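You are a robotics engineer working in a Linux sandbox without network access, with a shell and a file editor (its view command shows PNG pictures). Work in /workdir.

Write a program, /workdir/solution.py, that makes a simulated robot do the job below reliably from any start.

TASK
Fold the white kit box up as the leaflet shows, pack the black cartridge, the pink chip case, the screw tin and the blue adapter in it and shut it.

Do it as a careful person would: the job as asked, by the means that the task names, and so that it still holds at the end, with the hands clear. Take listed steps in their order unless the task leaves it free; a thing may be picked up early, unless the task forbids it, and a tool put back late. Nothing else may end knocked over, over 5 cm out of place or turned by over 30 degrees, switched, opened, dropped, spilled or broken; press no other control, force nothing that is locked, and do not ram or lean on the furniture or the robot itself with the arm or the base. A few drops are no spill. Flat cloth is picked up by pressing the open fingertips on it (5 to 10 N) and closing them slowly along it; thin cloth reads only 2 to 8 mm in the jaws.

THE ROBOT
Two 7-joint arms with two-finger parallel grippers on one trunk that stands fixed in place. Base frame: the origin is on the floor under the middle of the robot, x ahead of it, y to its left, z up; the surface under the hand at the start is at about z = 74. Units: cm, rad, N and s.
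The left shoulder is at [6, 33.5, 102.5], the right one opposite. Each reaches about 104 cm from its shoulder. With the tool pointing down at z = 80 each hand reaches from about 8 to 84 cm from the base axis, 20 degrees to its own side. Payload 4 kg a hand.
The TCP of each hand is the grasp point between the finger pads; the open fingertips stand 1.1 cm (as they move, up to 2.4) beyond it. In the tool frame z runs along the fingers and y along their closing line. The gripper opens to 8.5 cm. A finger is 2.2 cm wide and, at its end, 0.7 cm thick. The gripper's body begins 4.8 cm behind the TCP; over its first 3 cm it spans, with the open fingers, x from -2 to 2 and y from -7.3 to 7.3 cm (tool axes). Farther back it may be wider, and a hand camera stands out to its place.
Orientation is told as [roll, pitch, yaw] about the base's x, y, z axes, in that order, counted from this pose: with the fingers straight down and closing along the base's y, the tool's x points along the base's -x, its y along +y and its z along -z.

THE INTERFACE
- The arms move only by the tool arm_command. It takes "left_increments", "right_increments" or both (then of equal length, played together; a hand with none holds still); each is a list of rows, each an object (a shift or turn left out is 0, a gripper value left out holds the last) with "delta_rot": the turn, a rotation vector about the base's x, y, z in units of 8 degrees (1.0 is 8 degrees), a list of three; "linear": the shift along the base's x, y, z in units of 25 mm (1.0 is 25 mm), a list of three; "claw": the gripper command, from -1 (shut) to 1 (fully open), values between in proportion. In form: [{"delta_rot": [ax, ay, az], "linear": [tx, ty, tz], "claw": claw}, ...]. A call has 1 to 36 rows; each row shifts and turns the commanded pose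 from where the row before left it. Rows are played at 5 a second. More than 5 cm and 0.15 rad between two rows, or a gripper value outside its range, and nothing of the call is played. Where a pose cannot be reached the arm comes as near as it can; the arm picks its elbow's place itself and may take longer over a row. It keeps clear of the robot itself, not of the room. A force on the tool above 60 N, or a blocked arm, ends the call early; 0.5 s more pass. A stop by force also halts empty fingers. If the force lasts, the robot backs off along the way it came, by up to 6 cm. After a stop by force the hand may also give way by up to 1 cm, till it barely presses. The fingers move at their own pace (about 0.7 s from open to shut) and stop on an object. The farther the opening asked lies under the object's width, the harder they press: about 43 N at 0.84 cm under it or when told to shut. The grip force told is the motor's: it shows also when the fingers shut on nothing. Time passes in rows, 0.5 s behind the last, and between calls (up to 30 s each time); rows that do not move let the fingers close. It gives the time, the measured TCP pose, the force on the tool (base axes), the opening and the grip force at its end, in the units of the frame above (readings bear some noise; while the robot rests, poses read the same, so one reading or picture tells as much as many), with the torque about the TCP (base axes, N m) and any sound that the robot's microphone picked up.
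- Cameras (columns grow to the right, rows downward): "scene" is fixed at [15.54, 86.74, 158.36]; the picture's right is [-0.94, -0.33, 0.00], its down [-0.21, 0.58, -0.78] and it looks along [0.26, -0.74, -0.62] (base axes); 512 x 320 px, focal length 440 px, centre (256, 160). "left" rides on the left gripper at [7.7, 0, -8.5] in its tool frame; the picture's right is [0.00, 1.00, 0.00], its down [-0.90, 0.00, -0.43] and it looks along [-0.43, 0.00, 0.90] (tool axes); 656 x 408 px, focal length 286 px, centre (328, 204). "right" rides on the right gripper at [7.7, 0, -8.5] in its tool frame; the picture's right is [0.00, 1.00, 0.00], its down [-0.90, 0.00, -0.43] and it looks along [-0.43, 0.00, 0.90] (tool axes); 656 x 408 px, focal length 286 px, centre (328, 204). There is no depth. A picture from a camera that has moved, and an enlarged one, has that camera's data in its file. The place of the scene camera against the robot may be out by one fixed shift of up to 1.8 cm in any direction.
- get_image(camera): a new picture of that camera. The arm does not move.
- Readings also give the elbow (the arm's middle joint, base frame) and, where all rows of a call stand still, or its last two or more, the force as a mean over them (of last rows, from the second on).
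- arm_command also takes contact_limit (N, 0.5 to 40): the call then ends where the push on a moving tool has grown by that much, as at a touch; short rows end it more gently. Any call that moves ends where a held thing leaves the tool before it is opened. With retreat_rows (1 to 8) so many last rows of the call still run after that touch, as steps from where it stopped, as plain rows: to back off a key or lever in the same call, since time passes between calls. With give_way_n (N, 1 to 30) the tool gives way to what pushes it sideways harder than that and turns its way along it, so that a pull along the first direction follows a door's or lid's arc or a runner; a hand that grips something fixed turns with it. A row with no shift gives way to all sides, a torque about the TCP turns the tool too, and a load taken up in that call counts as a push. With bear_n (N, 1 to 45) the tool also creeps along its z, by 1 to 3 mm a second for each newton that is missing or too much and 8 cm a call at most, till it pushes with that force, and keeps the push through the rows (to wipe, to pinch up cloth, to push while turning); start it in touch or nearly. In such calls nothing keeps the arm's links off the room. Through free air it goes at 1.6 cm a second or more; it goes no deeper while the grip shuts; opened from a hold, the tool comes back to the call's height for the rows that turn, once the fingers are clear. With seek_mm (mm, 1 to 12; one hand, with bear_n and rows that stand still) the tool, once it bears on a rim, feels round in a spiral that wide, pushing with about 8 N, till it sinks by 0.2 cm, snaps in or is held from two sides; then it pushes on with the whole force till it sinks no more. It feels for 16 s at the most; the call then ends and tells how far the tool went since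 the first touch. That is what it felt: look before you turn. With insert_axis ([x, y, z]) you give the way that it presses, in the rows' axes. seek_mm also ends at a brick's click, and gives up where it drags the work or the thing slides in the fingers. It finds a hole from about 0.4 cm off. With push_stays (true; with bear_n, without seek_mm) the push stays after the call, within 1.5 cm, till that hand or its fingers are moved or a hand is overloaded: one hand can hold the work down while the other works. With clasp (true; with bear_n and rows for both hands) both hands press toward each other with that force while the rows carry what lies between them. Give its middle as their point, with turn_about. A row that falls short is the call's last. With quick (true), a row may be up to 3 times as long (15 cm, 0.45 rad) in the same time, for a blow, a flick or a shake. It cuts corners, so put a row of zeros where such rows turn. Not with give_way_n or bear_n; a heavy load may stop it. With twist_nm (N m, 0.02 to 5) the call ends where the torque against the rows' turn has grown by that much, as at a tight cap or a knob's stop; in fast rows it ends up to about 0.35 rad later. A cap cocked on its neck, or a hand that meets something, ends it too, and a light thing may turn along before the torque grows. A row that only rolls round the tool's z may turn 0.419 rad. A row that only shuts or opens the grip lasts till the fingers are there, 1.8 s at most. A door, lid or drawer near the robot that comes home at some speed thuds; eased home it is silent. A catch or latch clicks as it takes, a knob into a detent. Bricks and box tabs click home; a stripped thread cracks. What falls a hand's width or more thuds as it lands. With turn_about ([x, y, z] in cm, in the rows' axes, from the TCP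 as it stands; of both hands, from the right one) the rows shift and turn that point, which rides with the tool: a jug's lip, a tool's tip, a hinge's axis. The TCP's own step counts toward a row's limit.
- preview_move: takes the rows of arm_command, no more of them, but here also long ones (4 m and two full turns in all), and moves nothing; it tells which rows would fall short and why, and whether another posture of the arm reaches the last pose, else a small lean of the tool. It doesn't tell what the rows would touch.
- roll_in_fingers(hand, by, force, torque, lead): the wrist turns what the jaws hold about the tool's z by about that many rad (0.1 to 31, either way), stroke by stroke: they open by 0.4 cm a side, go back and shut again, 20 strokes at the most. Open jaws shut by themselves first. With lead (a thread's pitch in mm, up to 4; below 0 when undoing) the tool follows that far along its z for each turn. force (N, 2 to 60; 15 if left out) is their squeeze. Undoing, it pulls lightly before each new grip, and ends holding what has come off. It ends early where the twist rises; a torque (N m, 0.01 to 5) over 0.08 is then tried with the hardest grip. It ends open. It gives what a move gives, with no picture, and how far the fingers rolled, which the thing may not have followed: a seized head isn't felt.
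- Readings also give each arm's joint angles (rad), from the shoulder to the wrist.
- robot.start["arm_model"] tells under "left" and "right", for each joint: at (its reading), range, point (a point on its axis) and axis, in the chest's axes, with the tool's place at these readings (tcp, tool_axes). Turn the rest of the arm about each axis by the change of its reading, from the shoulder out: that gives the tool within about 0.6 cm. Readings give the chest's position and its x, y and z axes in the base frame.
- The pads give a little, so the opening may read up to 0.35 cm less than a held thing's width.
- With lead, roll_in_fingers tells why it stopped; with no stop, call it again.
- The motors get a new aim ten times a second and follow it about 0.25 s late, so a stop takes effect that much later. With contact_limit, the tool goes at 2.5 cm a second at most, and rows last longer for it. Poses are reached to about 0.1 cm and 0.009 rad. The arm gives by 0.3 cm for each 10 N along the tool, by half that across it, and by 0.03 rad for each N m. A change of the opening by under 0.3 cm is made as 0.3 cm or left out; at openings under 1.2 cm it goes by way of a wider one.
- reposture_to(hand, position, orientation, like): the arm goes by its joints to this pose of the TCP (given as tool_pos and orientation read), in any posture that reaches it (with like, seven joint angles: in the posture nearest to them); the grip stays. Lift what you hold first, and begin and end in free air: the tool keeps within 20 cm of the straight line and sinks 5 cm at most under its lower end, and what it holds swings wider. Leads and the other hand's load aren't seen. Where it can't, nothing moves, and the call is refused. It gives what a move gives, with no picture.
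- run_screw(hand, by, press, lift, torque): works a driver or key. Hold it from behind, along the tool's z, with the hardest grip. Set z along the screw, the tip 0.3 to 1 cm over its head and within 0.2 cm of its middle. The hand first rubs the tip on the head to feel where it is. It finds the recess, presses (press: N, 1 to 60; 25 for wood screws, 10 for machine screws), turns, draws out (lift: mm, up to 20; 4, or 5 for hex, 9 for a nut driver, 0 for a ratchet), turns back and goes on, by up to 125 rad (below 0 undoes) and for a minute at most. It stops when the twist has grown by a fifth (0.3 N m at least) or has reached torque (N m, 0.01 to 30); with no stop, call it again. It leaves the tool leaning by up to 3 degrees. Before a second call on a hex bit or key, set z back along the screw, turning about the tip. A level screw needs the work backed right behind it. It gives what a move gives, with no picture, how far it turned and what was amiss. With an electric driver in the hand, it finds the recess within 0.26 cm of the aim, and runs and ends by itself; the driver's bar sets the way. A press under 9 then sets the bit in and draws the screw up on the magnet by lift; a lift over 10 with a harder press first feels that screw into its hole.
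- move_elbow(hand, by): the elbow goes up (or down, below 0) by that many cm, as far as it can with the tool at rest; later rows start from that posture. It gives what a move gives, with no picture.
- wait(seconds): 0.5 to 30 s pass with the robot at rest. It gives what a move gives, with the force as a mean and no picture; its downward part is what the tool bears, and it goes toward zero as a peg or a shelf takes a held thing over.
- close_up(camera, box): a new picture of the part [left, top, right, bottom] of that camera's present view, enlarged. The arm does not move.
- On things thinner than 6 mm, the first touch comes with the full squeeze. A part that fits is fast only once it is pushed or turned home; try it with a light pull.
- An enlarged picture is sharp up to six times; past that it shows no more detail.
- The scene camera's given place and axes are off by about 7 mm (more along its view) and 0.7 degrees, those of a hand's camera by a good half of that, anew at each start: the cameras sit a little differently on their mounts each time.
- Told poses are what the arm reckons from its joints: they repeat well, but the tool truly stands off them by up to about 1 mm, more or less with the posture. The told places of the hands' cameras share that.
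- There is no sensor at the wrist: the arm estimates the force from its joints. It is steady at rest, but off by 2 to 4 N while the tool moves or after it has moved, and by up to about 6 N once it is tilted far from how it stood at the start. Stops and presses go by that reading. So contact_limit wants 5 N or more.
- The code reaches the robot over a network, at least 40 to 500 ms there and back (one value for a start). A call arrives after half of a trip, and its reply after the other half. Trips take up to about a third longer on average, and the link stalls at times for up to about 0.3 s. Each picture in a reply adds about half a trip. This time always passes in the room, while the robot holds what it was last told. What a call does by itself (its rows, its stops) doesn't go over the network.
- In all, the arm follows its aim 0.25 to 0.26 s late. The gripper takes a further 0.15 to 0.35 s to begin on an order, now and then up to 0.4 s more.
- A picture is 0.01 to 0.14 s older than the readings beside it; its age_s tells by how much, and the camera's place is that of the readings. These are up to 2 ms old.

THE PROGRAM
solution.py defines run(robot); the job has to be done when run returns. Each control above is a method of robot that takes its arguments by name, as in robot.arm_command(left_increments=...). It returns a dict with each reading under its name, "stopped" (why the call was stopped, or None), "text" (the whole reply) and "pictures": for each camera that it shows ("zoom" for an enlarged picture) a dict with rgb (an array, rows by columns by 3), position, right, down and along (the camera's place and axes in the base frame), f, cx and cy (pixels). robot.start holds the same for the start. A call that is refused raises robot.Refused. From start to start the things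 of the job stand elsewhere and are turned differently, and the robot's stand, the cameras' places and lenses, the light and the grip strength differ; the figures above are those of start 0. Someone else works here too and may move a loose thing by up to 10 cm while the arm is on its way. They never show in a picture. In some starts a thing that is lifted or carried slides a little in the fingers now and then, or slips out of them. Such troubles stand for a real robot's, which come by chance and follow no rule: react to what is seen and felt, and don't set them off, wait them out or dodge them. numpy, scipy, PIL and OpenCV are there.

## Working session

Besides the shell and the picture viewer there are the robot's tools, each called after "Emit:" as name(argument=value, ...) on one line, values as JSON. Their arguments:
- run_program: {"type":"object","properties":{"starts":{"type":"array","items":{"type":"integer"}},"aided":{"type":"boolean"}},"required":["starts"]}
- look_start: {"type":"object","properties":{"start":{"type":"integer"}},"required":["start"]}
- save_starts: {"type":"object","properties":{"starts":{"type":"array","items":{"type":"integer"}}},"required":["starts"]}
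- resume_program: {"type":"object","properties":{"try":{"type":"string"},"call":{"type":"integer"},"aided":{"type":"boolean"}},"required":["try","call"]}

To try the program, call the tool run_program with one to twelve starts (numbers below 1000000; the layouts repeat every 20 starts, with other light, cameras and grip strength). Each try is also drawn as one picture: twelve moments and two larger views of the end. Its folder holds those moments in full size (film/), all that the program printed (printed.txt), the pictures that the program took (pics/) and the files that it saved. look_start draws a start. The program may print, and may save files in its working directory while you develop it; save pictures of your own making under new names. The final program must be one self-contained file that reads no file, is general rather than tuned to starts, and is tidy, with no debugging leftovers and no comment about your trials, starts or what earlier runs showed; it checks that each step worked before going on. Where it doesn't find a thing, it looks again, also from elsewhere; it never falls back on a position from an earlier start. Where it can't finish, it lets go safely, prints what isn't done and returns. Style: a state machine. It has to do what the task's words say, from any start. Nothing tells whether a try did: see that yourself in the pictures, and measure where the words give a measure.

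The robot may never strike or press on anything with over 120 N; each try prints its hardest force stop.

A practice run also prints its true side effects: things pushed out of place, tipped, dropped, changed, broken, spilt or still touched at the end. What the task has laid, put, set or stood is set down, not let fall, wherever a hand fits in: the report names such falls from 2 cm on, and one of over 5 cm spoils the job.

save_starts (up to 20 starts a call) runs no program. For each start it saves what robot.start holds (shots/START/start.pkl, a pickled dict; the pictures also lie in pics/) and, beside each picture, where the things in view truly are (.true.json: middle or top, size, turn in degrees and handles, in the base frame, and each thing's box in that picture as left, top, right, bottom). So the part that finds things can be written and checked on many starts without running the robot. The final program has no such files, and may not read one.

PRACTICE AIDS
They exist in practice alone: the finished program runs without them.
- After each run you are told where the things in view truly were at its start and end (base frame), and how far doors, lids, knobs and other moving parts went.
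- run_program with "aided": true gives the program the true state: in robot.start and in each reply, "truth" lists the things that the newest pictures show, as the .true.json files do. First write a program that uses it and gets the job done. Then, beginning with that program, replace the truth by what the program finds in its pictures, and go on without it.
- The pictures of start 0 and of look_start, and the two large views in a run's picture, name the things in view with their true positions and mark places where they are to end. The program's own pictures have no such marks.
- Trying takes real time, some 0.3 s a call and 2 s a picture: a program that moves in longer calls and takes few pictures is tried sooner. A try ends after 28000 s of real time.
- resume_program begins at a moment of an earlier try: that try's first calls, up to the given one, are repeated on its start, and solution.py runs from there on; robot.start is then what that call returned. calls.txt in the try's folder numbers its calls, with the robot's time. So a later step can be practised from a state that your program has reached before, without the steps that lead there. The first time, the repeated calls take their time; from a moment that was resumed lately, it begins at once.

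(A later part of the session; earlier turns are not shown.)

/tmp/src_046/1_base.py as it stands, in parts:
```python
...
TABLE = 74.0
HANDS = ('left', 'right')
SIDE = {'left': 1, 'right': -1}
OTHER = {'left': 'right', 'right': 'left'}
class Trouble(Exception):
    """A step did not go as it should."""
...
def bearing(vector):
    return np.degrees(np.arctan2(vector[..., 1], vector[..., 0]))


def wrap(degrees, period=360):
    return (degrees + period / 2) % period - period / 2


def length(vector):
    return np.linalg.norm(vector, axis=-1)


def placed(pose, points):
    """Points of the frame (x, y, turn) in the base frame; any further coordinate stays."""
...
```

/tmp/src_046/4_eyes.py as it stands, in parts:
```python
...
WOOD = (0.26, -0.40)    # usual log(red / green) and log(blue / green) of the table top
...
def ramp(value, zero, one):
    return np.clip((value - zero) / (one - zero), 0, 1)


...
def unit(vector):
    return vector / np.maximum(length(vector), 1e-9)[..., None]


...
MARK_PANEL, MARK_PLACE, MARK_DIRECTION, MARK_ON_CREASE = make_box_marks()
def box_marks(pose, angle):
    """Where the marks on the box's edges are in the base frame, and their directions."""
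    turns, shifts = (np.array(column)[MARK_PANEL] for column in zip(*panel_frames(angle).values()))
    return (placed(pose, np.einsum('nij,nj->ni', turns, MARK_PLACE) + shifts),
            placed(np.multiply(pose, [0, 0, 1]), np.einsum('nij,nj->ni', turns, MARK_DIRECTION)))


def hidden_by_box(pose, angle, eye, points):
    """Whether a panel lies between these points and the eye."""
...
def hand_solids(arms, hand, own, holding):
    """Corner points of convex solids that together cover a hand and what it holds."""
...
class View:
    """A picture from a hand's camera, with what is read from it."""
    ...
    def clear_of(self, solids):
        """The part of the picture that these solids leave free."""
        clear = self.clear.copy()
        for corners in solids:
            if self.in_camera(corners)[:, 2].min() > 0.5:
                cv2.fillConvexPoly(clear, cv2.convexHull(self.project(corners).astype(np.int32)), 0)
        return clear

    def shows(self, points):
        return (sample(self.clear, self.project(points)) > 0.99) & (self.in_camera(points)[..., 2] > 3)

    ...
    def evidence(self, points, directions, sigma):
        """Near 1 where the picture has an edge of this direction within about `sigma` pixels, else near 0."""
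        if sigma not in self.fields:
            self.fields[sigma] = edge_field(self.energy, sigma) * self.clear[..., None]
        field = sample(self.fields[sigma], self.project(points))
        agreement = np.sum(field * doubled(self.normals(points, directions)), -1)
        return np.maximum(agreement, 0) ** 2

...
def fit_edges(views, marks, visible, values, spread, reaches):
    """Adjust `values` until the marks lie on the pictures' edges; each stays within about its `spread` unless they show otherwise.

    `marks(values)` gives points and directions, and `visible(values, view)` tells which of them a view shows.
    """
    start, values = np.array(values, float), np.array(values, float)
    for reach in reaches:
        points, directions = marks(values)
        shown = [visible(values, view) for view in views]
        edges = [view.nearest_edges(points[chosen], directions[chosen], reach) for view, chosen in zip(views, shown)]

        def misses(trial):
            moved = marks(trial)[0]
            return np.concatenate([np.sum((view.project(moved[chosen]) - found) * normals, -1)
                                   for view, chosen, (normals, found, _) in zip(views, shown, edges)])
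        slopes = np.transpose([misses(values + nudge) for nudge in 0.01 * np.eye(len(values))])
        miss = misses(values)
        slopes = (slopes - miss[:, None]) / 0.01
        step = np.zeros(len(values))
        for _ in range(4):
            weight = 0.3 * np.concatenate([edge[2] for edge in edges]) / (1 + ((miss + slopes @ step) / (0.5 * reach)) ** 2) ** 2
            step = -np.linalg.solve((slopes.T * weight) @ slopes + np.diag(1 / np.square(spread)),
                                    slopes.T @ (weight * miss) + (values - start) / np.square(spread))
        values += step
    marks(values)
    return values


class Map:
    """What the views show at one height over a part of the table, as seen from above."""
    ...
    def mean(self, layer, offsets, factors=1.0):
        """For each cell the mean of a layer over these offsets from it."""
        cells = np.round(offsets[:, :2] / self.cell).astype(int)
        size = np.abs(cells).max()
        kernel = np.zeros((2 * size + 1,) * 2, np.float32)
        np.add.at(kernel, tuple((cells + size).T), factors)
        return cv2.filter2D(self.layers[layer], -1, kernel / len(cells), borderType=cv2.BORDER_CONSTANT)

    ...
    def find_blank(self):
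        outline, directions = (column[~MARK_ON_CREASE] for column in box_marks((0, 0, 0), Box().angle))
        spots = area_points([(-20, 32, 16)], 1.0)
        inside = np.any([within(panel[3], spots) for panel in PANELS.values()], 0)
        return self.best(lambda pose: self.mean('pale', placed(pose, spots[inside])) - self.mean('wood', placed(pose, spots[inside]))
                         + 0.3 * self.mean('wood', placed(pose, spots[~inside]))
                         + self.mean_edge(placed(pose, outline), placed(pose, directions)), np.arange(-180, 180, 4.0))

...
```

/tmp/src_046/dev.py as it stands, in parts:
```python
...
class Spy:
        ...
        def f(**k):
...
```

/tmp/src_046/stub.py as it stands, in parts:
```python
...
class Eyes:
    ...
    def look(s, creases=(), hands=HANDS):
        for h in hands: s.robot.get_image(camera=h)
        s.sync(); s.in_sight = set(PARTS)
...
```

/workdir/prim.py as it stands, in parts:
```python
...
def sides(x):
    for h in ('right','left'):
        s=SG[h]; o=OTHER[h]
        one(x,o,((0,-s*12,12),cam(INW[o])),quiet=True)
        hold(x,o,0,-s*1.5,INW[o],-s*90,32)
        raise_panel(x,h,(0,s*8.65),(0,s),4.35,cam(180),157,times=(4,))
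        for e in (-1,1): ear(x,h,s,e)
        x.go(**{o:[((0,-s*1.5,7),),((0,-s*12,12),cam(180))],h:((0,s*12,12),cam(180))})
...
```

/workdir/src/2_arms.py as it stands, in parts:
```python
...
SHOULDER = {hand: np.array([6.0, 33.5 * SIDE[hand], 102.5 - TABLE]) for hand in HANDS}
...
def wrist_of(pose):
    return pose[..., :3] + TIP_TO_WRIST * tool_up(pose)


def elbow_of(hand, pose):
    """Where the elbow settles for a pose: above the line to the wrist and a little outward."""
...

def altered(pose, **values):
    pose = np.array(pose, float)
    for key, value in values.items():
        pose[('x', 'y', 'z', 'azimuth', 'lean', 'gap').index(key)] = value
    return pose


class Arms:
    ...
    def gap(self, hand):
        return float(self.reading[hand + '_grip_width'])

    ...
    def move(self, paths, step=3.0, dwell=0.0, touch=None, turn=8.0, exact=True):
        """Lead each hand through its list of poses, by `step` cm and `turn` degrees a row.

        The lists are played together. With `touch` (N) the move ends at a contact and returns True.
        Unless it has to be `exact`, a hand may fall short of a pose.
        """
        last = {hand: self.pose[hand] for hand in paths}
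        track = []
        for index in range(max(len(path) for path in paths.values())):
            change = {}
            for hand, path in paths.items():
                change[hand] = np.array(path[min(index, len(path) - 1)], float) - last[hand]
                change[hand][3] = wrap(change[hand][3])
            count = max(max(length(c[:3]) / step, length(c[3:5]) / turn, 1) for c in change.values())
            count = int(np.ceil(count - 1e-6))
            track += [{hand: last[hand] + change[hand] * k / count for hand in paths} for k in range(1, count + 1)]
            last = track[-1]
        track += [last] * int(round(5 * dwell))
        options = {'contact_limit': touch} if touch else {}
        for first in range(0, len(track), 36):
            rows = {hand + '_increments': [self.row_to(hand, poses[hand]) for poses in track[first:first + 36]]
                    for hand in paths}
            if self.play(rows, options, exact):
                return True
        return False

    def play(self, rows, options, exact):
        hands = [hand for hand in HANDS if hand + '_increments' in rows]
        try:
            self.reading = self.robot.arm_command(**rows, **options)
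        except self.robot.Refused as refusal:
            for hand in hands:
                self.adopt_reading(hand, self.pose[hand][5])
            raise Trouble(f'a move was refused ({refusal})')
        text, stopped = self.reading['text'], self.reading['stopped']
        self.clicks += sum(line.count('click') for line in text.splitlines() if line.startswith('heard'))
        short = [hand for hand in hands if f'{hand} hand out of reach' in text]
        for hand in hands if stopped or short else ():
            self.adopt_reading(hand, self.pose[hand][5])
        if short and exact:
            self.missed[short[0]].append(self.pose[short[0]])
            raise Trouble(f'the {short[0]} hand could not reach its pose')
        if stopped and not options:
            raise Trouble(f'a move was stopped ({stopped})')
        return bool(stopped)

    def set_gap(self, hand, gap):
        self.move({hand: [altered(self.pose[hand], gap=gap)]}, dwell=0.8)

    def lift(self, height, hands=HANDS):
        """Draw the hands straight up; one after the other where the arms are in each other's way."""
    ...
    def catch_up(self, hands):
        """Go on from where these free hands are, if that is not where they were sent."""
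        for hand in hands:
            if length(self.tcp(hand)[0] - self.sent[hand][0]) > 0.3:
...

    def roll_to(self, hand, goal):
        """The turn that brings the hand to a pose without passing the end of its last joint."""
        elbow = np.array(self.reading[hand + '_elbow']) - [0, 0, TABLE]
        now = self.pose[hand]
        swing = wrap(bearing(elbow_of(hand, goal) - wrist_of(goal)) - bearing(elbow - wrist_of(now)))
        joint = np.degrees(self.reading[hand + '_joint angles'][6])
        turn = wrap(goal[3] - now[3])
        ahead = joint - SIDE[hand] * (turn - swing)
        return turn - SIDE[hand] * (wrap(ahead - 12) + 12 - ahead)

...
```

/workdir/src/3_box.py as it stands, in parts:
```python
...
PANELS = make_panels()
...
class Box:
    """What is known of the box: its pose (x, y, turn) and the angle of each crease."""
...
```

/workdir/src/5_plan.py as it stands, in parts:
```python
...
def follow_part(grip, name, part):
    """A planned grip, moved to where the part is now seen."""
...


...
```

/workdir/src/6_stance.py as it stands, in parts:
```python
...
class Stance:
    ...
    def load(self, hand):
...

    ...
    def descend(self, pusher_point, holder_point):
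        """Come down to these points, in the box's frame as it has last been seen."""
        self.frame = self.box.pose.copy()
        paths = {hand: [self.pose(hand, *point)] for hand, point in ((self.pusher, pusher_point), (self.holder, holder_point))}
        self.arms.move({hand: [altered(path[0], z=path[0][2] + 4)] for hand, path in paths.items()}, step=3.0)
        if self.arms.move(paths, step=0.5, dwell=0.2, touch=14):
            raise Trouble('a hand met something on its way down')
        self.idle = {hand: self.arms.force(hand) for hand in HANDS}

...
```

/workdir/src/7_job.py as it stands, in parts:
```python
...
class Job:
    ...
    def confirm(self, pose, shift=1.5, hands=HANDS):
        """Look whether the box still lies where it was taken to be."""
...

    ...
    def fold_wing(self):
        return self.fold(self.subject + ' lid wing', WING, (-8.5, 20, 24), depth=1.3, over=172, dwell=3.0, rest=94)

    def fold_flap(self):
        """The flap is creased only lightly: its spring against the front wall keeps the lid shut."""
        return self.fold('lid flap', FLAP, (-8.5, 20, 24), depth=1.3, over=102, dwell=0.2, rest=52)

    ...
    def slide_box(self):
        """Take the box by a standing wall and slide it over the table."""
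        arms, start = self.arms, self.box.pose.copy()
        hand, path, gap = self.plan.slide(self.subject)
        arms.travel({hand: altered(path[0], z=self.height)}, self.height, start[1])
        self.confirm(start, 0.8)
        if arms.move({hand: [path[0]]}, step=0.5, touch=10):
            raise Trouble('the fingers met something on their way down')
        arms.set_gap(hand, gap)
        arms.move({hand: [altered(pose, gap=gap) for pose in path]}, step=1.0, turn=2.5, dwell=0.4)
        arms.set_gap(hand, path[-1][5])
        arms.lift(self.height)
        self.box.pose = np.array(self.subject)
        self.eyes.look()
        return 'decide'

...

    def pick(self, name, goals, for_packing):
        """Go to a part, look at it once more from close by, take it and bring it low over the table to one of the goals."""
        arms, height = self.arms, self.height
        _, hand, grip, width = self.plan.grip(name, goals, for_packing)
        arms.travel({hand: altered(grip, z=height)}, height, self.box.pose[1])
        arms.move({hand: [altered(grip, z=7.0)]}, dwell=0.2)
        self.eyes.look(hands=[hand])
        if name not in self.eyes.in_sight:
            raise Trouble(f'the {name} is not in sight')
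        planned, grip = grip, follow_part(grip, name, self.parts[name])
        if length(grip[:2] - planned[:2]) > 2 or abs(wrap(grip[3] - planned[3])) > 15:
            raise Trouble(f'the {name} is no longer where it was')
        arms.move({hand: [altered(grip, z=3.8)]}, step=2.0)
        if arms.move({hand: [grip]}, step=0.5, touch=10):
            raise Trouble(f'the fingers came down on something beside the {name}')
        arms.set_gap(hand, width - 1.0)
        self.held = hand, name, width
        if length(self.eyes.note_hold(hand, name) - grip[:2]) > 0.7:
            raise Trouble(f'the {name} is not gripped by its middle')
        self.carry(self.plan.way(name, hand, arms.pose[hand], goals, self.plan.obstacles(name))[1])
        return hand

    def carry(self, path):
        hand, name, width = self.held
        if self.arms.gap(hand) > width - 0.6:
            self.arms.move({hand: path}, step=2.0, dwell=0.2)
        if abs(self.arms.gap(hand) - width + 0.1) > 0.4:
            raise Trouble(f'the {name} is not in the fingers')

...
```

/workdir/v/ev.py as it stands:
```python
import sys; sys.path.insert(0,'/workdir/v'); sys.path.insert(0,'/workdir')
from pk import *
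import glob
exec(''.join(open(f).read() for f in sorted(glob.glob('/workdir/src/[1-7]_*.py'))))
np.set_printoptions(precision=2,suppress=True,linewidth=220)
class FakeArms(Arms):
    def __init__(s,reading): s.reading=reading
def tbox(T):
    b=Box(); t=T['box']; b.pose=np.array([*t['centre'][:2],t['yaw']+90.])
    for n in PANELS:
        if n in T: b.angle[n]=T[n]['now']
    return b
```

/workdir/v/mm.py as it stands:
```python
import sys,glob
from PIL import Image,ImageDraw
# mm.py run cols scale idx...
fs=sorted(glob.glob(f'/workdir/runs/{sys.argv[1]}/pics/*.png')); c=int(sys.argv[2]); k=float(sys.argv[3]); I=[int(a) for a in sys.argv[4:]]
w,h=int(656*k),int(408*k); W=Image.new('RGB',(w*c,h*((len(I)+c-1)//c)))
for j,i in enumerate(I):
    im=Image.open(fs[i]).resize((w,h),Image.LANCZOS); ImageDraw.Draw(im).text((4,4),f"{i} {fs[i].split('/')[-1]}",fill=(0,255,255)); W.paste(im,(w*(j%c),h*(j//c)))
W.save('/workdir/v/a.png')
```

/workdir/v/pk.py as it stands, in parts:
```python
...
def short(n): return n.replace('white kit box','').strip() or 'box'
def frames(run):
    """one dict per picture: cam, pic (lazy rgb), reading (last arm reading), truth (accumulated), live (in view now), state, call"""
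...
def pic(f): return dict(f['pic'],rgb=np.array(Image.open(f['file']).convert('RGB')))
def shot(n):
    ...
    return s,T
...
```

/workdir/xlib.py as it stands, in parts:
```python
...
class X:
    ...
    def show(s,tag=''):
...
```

```bash
cd /workdir && python3 - <<'E'
p='src/2_arms.py'; s=open(p).read()
s=s.replace("""        return bool(stopped)
""","""        return bool(stopped or short)
""")
s=s.replace('''        Unless it has to be `exact`, a hand may fall short of a pose.
''','''        Unless it has to be `exact`, it may also end where a hand falls short of a pose.
''')
s=s.replace('''def altered(pose, **values):''','''def within_reach(hand, pose):
    """The pose, drawn toward the shoulder at the same height if it lies too far out."""
    span = wrist_of(pose) - SHOULDER[hand]
    share = min(np.sqrt(72 ** 2 - span[2] ** 2) / length(span[:2]), 1)
    return pose + np.r_[(share - 1) * span[:2], 0, 0, 0, 0]


def altered(pose, **values):''')
a=s.index("    def roll_to(self")
s=s[:a]+'''    def last_joint(self, hand, goal, turn):
        """The angle that the hand's last joint will have when it has gone to a pose with this turn."""
        elbow = np.array(self.reading[hand + '_elbow']) - [0, 0, TABLE]
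        swing = wrap(bearing(elbow_of(hand, goal) - wrist_of(goal)) - bearing(elbow - wrist_of(self.pose[hand])))
        return np.degrees(self.reading[hand + '_joint angles'][6]) - SIDE[hand] * (turn - swing)

    def roll_to(self, hand, goal):
        """The turn that brings the hand to a pose without passing the end of its last joint."""
        turn = wrap(goal[3] - self.pose[hand][3])
        joint = self.last_joint(hand, goal, turn)
        return turn - SIDE[hand] * (wrap(joint - 12) + 12 - joint)

    def waiting_pose(self, hand, poses, height):
        """An easy pose for this hand that leaves the other one room to go through these poses."""
        now, side = self.pose[hand], SIDE[hand]
        aside = max(np.max(side * np.array(poses)[:, 1]) + 32, side * now[1], 10)
        pose = altered(now, x=np.clip(now[0], 36, 52), y=side * aside, z=max(now[2], height), lean=0)
        joint = self.last_joint(hand, pose, 0)
        return altered(pose, azimuth=now[3] + side * (joint - np.clip(joint, -120, 120)))

    def make_way(self, hand, poses):
        """Take the other hand out of the way if this one would come near it in these poses."""
        other = OTHER[hand]
        goal = self.waiting_pose(other, poses, self.pose[other][2])
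        if abs(goal[1] - self.pose[other][1]) > 3:
            self.move({other: [goal]}, step=4.4)

    def travel(self, goals, height, middle):
        """Bring the hands over to new poses at a safe height, turning them on their own sides.

        `middle` is the y that divides these sides. A hand without a goal waits on its side.
        """
        self.lift(height)
        goals = {hand: within_reach(hand, np.array(goal, float)) for hand, goal in goals.items()}
        paths = {}
        for hand in HANDS:
            now, side = self.pose[hand], SIDE[hand]
            goal = goals[hand] if hand in goals else self.waiting_pose(hand, [(0, middle), goals[OTHER[hand]][:2]], height)
            turn = self.roll_to(hand, goal)
            start, end = (np.array([np.clip(pose[0], 36, 56), side * max(side * middle + 22, side * pose[1]),
                                    max(pose[2], height), now[3] + turned, 0, goal[5]])
                          for pose, turned in ((now, np.clip(turn, -15, 15)), (goal, turn)))
            near = abs(turn) < 20 and length(goal[:2] - now[:2]) < 8
            paths[hand] = [] if near else list(np.linspace(start, end, 4)) if hand in goals else [goal]
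            paths[hand] += [goal]
        self.move(paths, step=4.4, dwell=0.2, exact=False)
        self.catch_up(HANDS)
        if any(length(self.pose[hand][:3] - goal[:3]) > 1 or abs(wrap(self.pose[hand][3] - goal[3])) > 10
               for hand, goal in goals.items()):
            self.move({hand: [path[-1]] for hand, path in paths.items()}, dwell=0.2)
'''
open(p,'w').write(s)
p='src/7_job.py'; s=open(p).read()
s=s.replace("""        arms.travel({hand: altered(path[0], z=self.height)}, self.height, start[1])
        self.confirm(start, 0.8)
""","""        arms.travel({hand: altered(path[0], z=self.height)}, self.height, start[1])
        self.confirm(start, 0.8)
        arms.make_way(hand, path)
""")
s=s.replace("""        arms.move({hand: [altered(grip, z=7.0)]}, dwell=0.2)
        self.eyes.look(hands=[hand])
        if name not in self.eyes.in_sight:
            raise Trouble(f'the {name} is not in sight')
        planned, grip = grip, follow_part(grip, name, self.parts[name])
        if length(grip[:2] - planned[:2]) > 2 or abs(wrap(grip[3] - planned[3])) > 15:
            raise Trouble(f'the {name} is no longer where it was')
        arms.move({hand: [altered(grip, z=3.8)]}, step=2.0)
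        if arms.move""","""        for z in (8.0, 3.0):
            if arms.move({hand: [altered(grip, z=z)]}, step=0.5 if z < 5 else 3.0, dwell=0.2, touch=10 if z < 5 else None):
                raise Trouble(f'the fingers came down on something beside the {name}')
            grip = self.aim(hand, name, grip)
        if arms.move""")
s=s.replace('''    def pick(self, name''','''    def aim(self, hand, name, grip):
        """Look at a part from close by and set the grip on it."""
        self.eyes.look(hands=[hand])
        if name not in self.eyes.in_sight:
            raise Trouble(f'the {name} is not in sight')
        aimed = follow_part(grip, name, self.parts[name])
        if length(aimed[:2] - grip[:2]) > 2 or abs(wrap(aimed[3] - grip[3])) > 15:
            raise Trouble(f'the {name} is no longer where it was')
        return aimed

    def pick(self, name''')
s=s.replace("""        if self.arms.gap(hand) > width - 0.6:
            self.arms.move({hand: path}""","""        if self.arms.gap(hand) > width - 0.6:
            self.arms.make_way(hand, path)
            self.arms.move({hand: path}""")
open(p,'w').write(s)
E
sed -n '/def pick/,/def carry/p' src/7_job.py; sed -n '/fold a wing left #146/,/fold the flap/p' runs/051_start7/log.txt | cut -c1-200 | head -30; grep -c . runs/051_start*/log.txt; for s in 1 5 8 9 14 7 10 11; do echo $s $(grep -o "heard[^']*" runs/051_start$s/log.txt | tr '\n' ' '); done
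```

```text
    def pick(self, name, goals, for_packing):
        """Go to a part, look at it once more from close by, take it and bring it low over the table to one of the goals."""
        arms, height = self.arms, self.height
        _, hand, grip, width = self.plan.grip(name, goals, for_packing)
        arms.travel({hand: altered(grip, z=height)}, height, self.box.pose[1])
        for z in (8.0, 3.0):
            if arms.move({hand: [altered(grip, z=z)]}, step=0.5 if z < 5 else 3.0, dwell=0.2, touch=10 if z < 5 else None):
                raise Trouble(f'the fingers came down on something beside the {name}')
            grip = self.aim(hand, name, grip)
        if arms.move({hand: [grip]}, step=0.5, touch=10):
            raise Trouble(f'the fingers came down on something beside the {name}')
        arms.set_gap(hand, width - 1.0)
        self.held = hand, name, width
        if length(self.eyes.note_hold(hand, name) - grip[:2]) > 0.7:
            raise Trouble(f'the {name} is not gripped by its middle')
        self.carry(self.plan.way(name, hand, arms.pose[hand], goals, self.plan.obstacles(name))[1])
        return hand

    def carry(self, path):
== fold a wing left #146 t=298
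#147 L[19.9 -1.5 12.07|-3 2 1|j7 129] R[19.9 13.8 11.99|-1 -0 1|j7 -50] 
#150 L[20.0 -1.5 5.54|-1 2 2] R[19.9 13.9 5.02|-0 1 1] 
#151 L[20.0 -1.4 1.49|-0 1 1] R[19.9 13.9 1.01|-1 1 1] 
#152 L[20.0 -1.4 0.67|-5 -6 21] R[20.0 13.9 -0.01|0 -0 4] 
#154 L[20.0 -1.3 0.66|-6 -11 27] R[19.9 12.9 0.32|-3 12 -2]  wl=4
#155 L[20.1 -1.1 0.65|-6 -12 28] R[19.9 12.9 0.41|-4 16 -2] 
#156 L[20.2 -0.9 0.66|-4 -9 25] R[19.9 11.0 2.30|-0 1 -1]  wl=1
#157 L[20.2 -0.9 0.68|-2 1 22] R[19.9 14.0 0.01|-2 -1 1] 
#158 L[20.2 -1.0 0.67|-1 -2 22] R[20.0 9.2 2.77|0 1 -0]  wl=4
#159 L[20.2 -1.0 0.68|-1 0 21] R[20.0 7.0 0.72|0 0 -0] 
#160 L[20.2 -1.0 0.68|-1 0 21] R[20.0 12.3 8.06|0 -0 -0] 
#161 L[19.9 -1.5 12.17|-1 0 1|j7 108] R[20.0 12.3 12.06|-0 0 -1|j7 -52] 
== fold a wing left #163 t=336
#164 L[19.9 -1.5 12.11|-2 0 0|j7 130] R[20.0 13.9 12.02|-0 -0 -0|j7 -51] 
#167 L[19.9 -1.4 5.67|-2 -1 1] R[20.0 14.0 5.08|0 1 1] 
#168 L[19.9 -1.5 1.50|-2 1 0] R[20.0 13.9 1.06|-1 0 1] 
#169 L[19.9 -1.3 0.66|-4 -4 21] R[20.0 13.9 -0.04|1 -1 5] 
#171 L[20.0 -1.3 0.64|-5 -10 27] R[19.9 13.0 0.31|-3 12 -1]  wl=8
#172 L[20.1 -0.9 0.63|-6 -13 27] R[20.0 13.0 0.55|-4 18 -0]  wl=12
#173 L[20.1 -0.9 0.64|-5 -11 26] R[20.0 11.7 2.71|0 9 5]  wl=55
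#174 L[20.1 -0.9 0.66|-2 -0 21] R[20.0 14.2 0.03|1 1 0]  wl=26
#175 L[20.1 -0.9 0.66|-2 -2 22] R[20.1 9.7 2.65|0 7 -3]  wl=91
#176 L[20.1 -0.9 0.66|-2 0 21] R[20.0 7.3 0.91|0 2 4]  wl=164
#177 L[20.1 -0.9 0.66|-2 -0 21] R[20.0 12.4 7.96|-1 0 -0]  wl=93
#178 L[19.9 -1.4 12.19|0 1 1|j7 109] R[20.0 12.5 12.03|0 1 -1|j7 -52] 
== fold a wing right #180 t=368
#181 L[19.9 -14.0 12.11|-2 -0 0|j7 118] R[20.0 1.4 12.01|-0 1 -0|j7 -63] 
#184 L[19.9 -14.0 5.13|-1 0 -1] R[20.0 1.4 5.43|0 1 1] 
#185 L[19.9 -13.9 1.08|-1 0 1] R[20.0 1.4 1.42|-2 1 0] 
runs/051_start1/log.txt:250
runs/051_start10/log.txt:249
runs/051_start11/log.txt:247
runs/051_start14/log.txt:266
runs/051_start5/log.txt:249
runs/051_start7/log.txt:290
runs/051_start8/log.txt:234
runs/051_start9/log.txt:249
1 heard: click, click
5 heard: click, click
8 heard: click, click
9 heard: click, click
14 heard: click, click
7 heard: click, click
10 heard: click, click
11 heard: click, click
```

```bash
cd /workdir && python3 - <<'E'
p='src/2_arms.py'; s=open(p).read()
s=s.replace('''    def set_gap(self, hand, gap):''','''    def lower(self, goals, touch=10):
        """Go down slowly to these poses, at which nothing should touch the hands."""
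        if self.move({hand: [goal] for hand, goal in goals.items()}, step=0.5, dwell=0.2, touch=touch):
            raise Trouble('a hand met something on its way down')

    def set_gap(self, hand, gap):''')
open(p,'w').write(s)
p='src/7_job.py'; s=open(p).read()
a=s.index("        for z in (8.0, 3.0):"); b=s.index("        arms.set_gap(hand, width - 1.0)")
s=s[:a]+"""        arms.move({hand: [altered(grip, z=7.0)]}, dwell=0.2)
        grip = self.aim(hand, name, grip)
        arms.lower({hand: altered(grip, z=grip[2] + 2.2)})
        grip = self.aim(hand, name, grip)
        arms.lower({hand: grip})
"""+s[b:]
s=s.replace("""        if arms.move({hand: [path[0]]}, step=0.5, touch=10):
            raise Trouble('the fingers met something on their way down')
""","""        arms.lower({hand: path[0]})
""")
s=s.replace("depth=1.3, over=172","depth=1.45, over=172").replace("depth=1.3, over=102","depth=1.45, over=102")
open(p,'w').write(s)
p='src/6_stance.py'; s=open(p).read()
a=s.index("        paths = {hand: [self.pose(hand, *point)] for hand, point in"); b=s.index("        self.idle = {hand: self.arms.force")
s=s[:a]+"""        goals = {self.pusher: self.pose(self.pusher, *pusher_point), self.holder: self.pose(self.holder, *holder_point)}
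        self.arms.move({hand: [altered(goal, z=goal[2] + 4)] for hand, goal in goals.items()})
        self.arms.lower(goals, touch=14)
"""+s[b:]
open(p,'w').write(s)
E
V=0 ./build stub; python3 - <<'E'
import sys; sys.path.insert(0,'/workdir/v')
from pk import *
F=frames('051_start10')
print(' '.join(f"{f['i']}:{f['cam'][0]}:{(f['state'] or '')[:12].replace(' ','_')}" for f in F))
E
```

```text
0:l: 1:r: 2:s: 3:s:survey 4:l:survey 5:r:survey 6:l:survey 7:r:survey 8:l:survey 9:r:survey 10:l:survey 11:r:survey 12:l:fold_a_side 13:r:fold_a_side 14:l:fold_a_side 15:l:fold_a_side 16:r:fold_a_side 17:l:fold_a_side 18:r:fold_a_side 19:r:fold_a_side 20:l:fold_a_side 21:r:fold_a_side 22:l:fold_ears 23:r:fold_ears 24:r:fold_ears 25:l:fold_ears 26:r:fold_ears 27:l:fold_ears 28:r:fold_ears 29:l:fold_ears 30:l:fold_ears 31:r:fold_ears 32:l:roll_the_fro 33:r:roll_the_fro 34:l:roll_the_fro 35:l:roll_the_fro 36:r:roll_the_fro 37:l:slide_the_bo 38:r:slide_the_bo 39:l:slide_the_bo 40:r:slide_the_bo 41:l:fold_a_wing 42:r:fold_a_wing 43:l:fold_a_wing 44:l:fold_a_wing 45:r:fold_a_wing 46:l:fold_a_wing 47:r:fold_a_wing 48:l:fold_a_wing 49:l:fold_a_wing 50:r:fold_a_wing 51:l:fold_a_wing 52:r:fold_a_wing 53:l:fold_a_wing 54:l:fold_a_wing 55:r:fold_a_wing 56:l:fold_a_wing 57:r:fold_a_wing 58:r:fold_a_wing 59:l:fold_a_wing 60:r:fold_a_wing 61:l:fold_the_fla 62:r:fold_the_fla 63:r:fold_the_fla 64:l:fold_the_fla 65:r:fold_the_fla 66:l:raise_the_li 67:r:raise_the_li 68:l:raise_the_li 69:r:raise_the_li 70:l:pack_a_part 71:l:pack_a_part 72:l:pack_a_part 73:l:pack_a_part 74:l:pack_a_part 75:l:pack_a_part 76:l:pack_a_part 77:l:pack_a_part 78:l:pack_a_part 79:l:pack_a_part 80:r:pack_a_part 81:r:pack_a_part 82:r:pack_a_part 83:r:pack_a_part 84:r:pack_a_part 85:r:pack_a_part 86:r:pack_a_part 87:r:pack_a_part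 88:r:pack_a_part 89:r:pack_a_part 90:l:shut_the_lid 91:r:shut_the_lid 92:l:shut_the_lid 93:l:shut_the_lid 94:l:shut_the_lid 95:r:shut_the_lid 96:l:shut_the_lid 97:r:shut_the_lid
```

```bash
cd /workdir && python3 v/mm.py 051_start10 4 0.72 4 5 8 11 12 13 14 21 30 31 35 36 65 68 69 70 71 73 74 92 94 95 96 97
```

```text
(no output)
```

View /workdir/v/a.png

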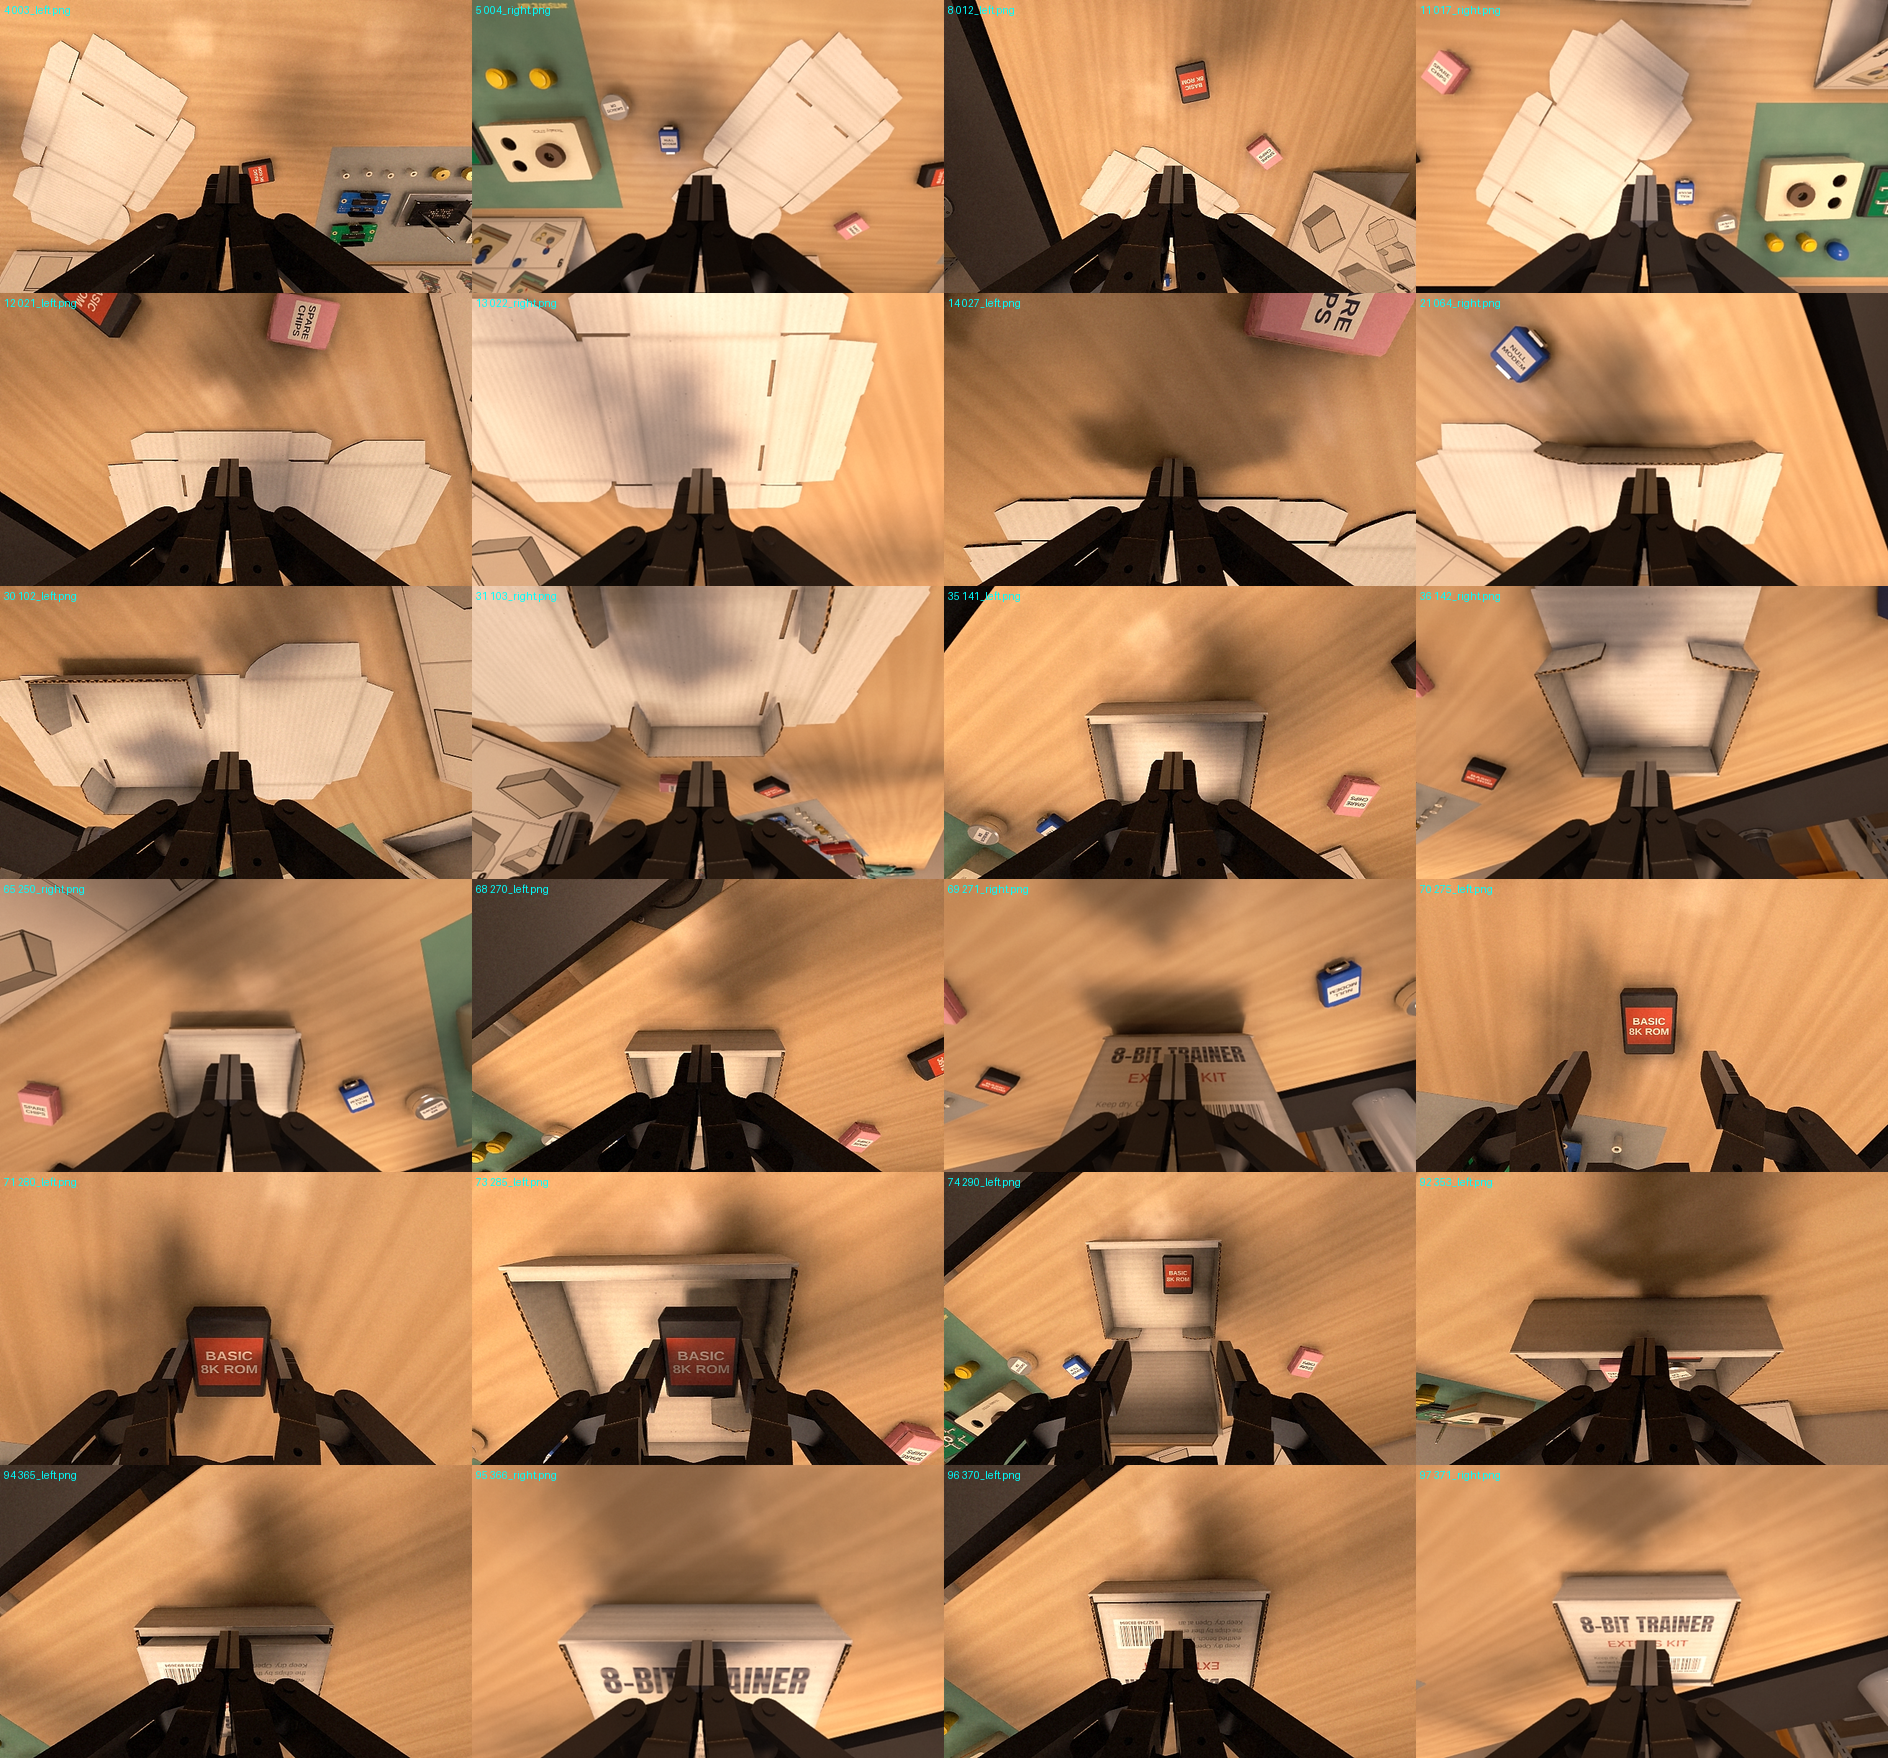

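```bash
cd /workdir && python3 - <<'E'
import sys; sys.path.insert(0,'/workdir/v')
from pk import *
import glob,os
for d in sorted(glob.glob('/workdir/runs/046_*')+glob.glob('/workdir/runs/051_*')):
    L=pickle.load(open(d+'/log.pkl','rb')); last={}; o=''
    for e in L:
        for t in e.get('truth') or []:
            n=short(t['name'])
            if n in ('box','black cartridge','pink chip case','screw tin','blue adapter'):
                q=np.array([*t['centre'][:2],t['yaw']])
                if n in last and np.linalg.norm(q[:2]-last[n][:2])>2:
                    tips=[np.linalg.norm(np.array(e[h+'_tool_pos'][:2])-q[:2])<2 and e[h+'_grip_force']>10 for h in ('left','right') if h+'_tool_pos' in e]
                    if not any(tips) and not (n=='box' and e['state']=='slide the box') and q[0] and not (n!='box' and np.linalg.norm(q[:2]-last['box'][:2])<8): o+=f" [{n.split()[0]} #{e['call']} {e['state']} {np.round(q-last[n],1)}]"
                last[n]=q
    print(os.path.basename(d),o)
E
```

```text
046_start1 
046_start12  [blue #259 pack a part [-0.4  3.1  0. ]]
046_start14  [blue #100 slide the box [ 1.1 -3.3 27. ]]
046_start3 
046_start4 
046_start5 
046_start8 
046_start9 
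051_start1 
051_start10 
051_start11 
051_start14 
051_start5  [black #222 pack a part [1.9 4.9 2. ]]
051_start7 
051_start8 
051_start9 
```

```bash
cd /workdir && cat >> src/4_eyes.py <<'E'


def carried_by(name):
    """The panel and all those that hang on it."""
    return [name] + [panel for child in PANELS if PANELS[child][0] == name for panel in carried_by(child)]


class BoxMatch:
    """A pose and crease angles of the box, which are adjusted to a few views."""

    BY_CHANCE = 0.3     # the evidence from which on a mark counts as found

    def __init__(self, views, pose, angle):
        self.views, self.pose, self.angle = views, np.array(pose, float), dict(angle)

    def visible(self, view, points, chosen=True):
        """Which marks a view should show."""
        bent = np.abs([self.angle[name] for name in PANELS])[MARK_PANEL] > 25
        shown = chosen & (bent | ~MARK_ON_CREASE) & view.shows(points)
        shown[shown] = ~hidden_by_box(self.pose, self.angle, view.eye, points[shown])
        return shown

    def tally(self, sigma, panels=PANELS):
        """How many marks of these panels are found on the pictures' edges, and how many should be."""
        points, directions = box_marks(self.pose, self.angle)
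        chosen = np.isin(list(PANELS), list(panels))[MARK_PANEL]
        found = count = 0.0
        for view in self.views:
            shown = self.visible(view, points, chosen)
            weight = length(np.cross(directions[shown], unit(points[shown] - view.eye)))
            found += weight @ view.evidence(points[shown], directions[shown], sigma)
            count += weight.sum()
        return found, count

    def score(self, sigma, panels=PANELS):
        found, count = self.tally(sigma, panels)
        return found - self.BY_CHANCE * count

    def search_pose(self):
        """Try small shifts and turns about the middle of what is in view."""
        points, directions = box_marks(self.pose, self.angle)
        shown = [np.flatnonzero(self.visible(view, points))[::3] for view in self.views]
        middle = points[np.concatenate(shown), :2].mean(0)
        steps = np.stack(np.meshgrid(*[np.linspace(-1.5, 1.5, 11)] * 2, np.linspace(-6, 6, 9)), -1).reshape(-1, 1, 3)
        moves = steps + [*middle, 0]
        scores = sum(view.evidence(placed(moves, points[chosen] - [*middle, 0]), placed(steps * [0, 0, 1], directions[chosen]), 3).sum(1)
                     for view, chosen in zip(self.views, shown))
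        move = moves[np.argmax(scores * (1 - 0.03 * length(steps[:, 0] / [1.5, 1.5, 6]))), 0]
        self.pose = np.r_[placed(move, self.pose[:2] - middle), self.pose[2] + move[2]]

    def search_crease(self, name):
        guess, panels, scores = self.angle[name], carried_by(name), []
        lowest = -30 if 'ear' in name else 0
        angles = np.r_[guess, np.arange(lowest, 112, 1.5 if len(panels) > 2 else 3.0)]
        for self.angle[name] in angles:
            scores.append(self.score(2, panels) - 1.5 * ramp(abs(self.angle[name] - guess), 0, 30))
        self.angle[name] = angles[np.argmax(scores)]

    def refine(self, loose):
        def marks(values):
            self.pose, self.angle = values[:3], dict(zip(PANELS, values[3:]))
            return box_marks(self.pose, self.angle)
        spread = [0.3, 0.3, 1.0] + [1e-3 if name == 'floor' else 4.0 if name in loose else 0.5 for name in PANELS]
        fit_edges(self.views, marks, self.visible, np.r_[self.pose, list(self.angle.values())], spread, (3, 2, 1.5, 1.2))
E
python3 - <<'E'
p='/workdir/src/4_eyes.py'; s=open(p).read()
s=s.replace("shown = [visible(values, view) for view in views]","shown = [visible(view, points) for view in views]")
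s=s.replace("and `visible(values, view)` tells","and `visible(view, points)` tells")
open(p,'w').write(s)
E
cat > v/t_cal.py <<'E'
exec(open('/workdir/v/ev.py').read())
import time
def mkview(f,mount,wood=WOOD,holding=False):
    h=f['cam']; a=FakeArms(f['reading']); v=View(h,pic(f),mount[h],wood)
    v.clear=v.clear_of(hand_solids(a,h,True,holding)+hand_solids(a,OTHER[h],False,False)); return v
def calibrate(F):
    mount={h:np.zeros(6) for h in HANDS}
    V=[mkview(f,mount) for f in F if f['state']=='survey' and f['cam']!='scene']
    pose,sc=Map(V,(55,0),(50,55),0.6,0.3).find_blank()
    m=BoxMatch(V,pose,Box().angle); m.search_pose()
    def marks(values):
        m.pose=values[:3]; mount['left'][:],mount['right'][:]=values[3:].reshape(2,6)
        return box_marks(m.pose,m.angle)
    fit_edges(V,marks,m.visible,np.r_[m.pose,np.zeros(12)],[1,1,3]+[.3]*12,(6,5,4,3,2,1.5,1.2,1))
    return m,mount,V
if __name__=='__main__':
  for d in sorted(glob.glob('/workdir/runs/051_*')):
    F=frames(d.split('/')[-1]); t=time.time()
    m,mount,V=calibrate(F); b=tbox(F[11]['truth']); f,c=m.tally(1.5)
    print(d[-7:],np.r_[m.pose[:2]-b.pose[:2],wrap(m.pose[2]-b.pose[2])],mount['left'],mount['right'],round(f/c,2),round(time.time()-t,1))
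E
python3 v/t_cal.py; python3 -c "
exec(open('/workdir/v/ev.py').read()); print(len(MARK_PANEL))
s,T=shot(1); print(T['box']); print(T['black cartridge'])"
```

```text
_start1 [-0.06  0.02  0.36] [ 0.12  0.01 -0.09 -0.09 -0.07 -0.38] [ 0.02  0.26 -0.02 -0.34  0.1   0.05] 0.79 1.9
start10 [-0.1  -0.09  0.1 ] [ 0.46  0.14 -0.12 -0.04 -0.32  0.19] [ 0.25 -0.24  0.67 -0.16  0.09  0.1 ] 0.82 1.9
start11 [ 0.03  0.01 -0.21] [ 0.21  0.1   0.4  -0.25 -0.5  -0.23] [ 0.12 -0.05  0.28  0.02 -0.17  0.11] 0.81 1.7
start14 [ 0.21 -0.1   0.27] [ 0.13 -0.2  -0.27 -0.02 -0.3  -0.02] [ 0.12 -0.26 -0.39  0.31 -0.2   0.07] 0.81 1.7
_start5 [ 0.05 -0.1   0.22] [ 0.01  0.16 -0.47  0.26  0.3  -0.24] [-0.24 -0.39 -0.46  0.35  0.14 -0.62] 0.82 1.7
_start7 [-0.08 -0.   -0.36] [ 0.4  -0.04  0.45  0.06 -0.18 -0.02] [-0.31 -0.22  0.22 -0.14 -0.04  0.09] 0.82 1.7
_start8 [ 0.03  0.   -0.47] [-0.09 -0.03 -0.02  0.28  0.11  0.15] [ 0.44 -0.07 -0.42  0.25  0.12  0.25] 0.82 1.7
_start9 [ 0.01 -0.03 -0.43] [-0.16  0.11 -0.58  0.01 -0.25 -0.3 ] [ 0.07  0.12 -0.01 -0.1   0.23 -0.03] 0.83 1.7
858
{'name': 'white kit box', 'centre': [48.1, 2.3, 74.1], 'size': [17.3, 14.8, 0.3], 'yaw': -125.0, 'tilt': 0, 'foot_top_z': [74.0, 74.3], 'box': [89, 31, 250, 197]}
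{'name': 'black cartridge', 'centre': [74.3, 20.2, 74.9], 'size': [4.6, 5.8, 1.8], 'yaw': 146.0, 'tilt': 0, 'foot_top_z': [74.0, 75.8], 'box': [283, 260, 325, 296]}
```

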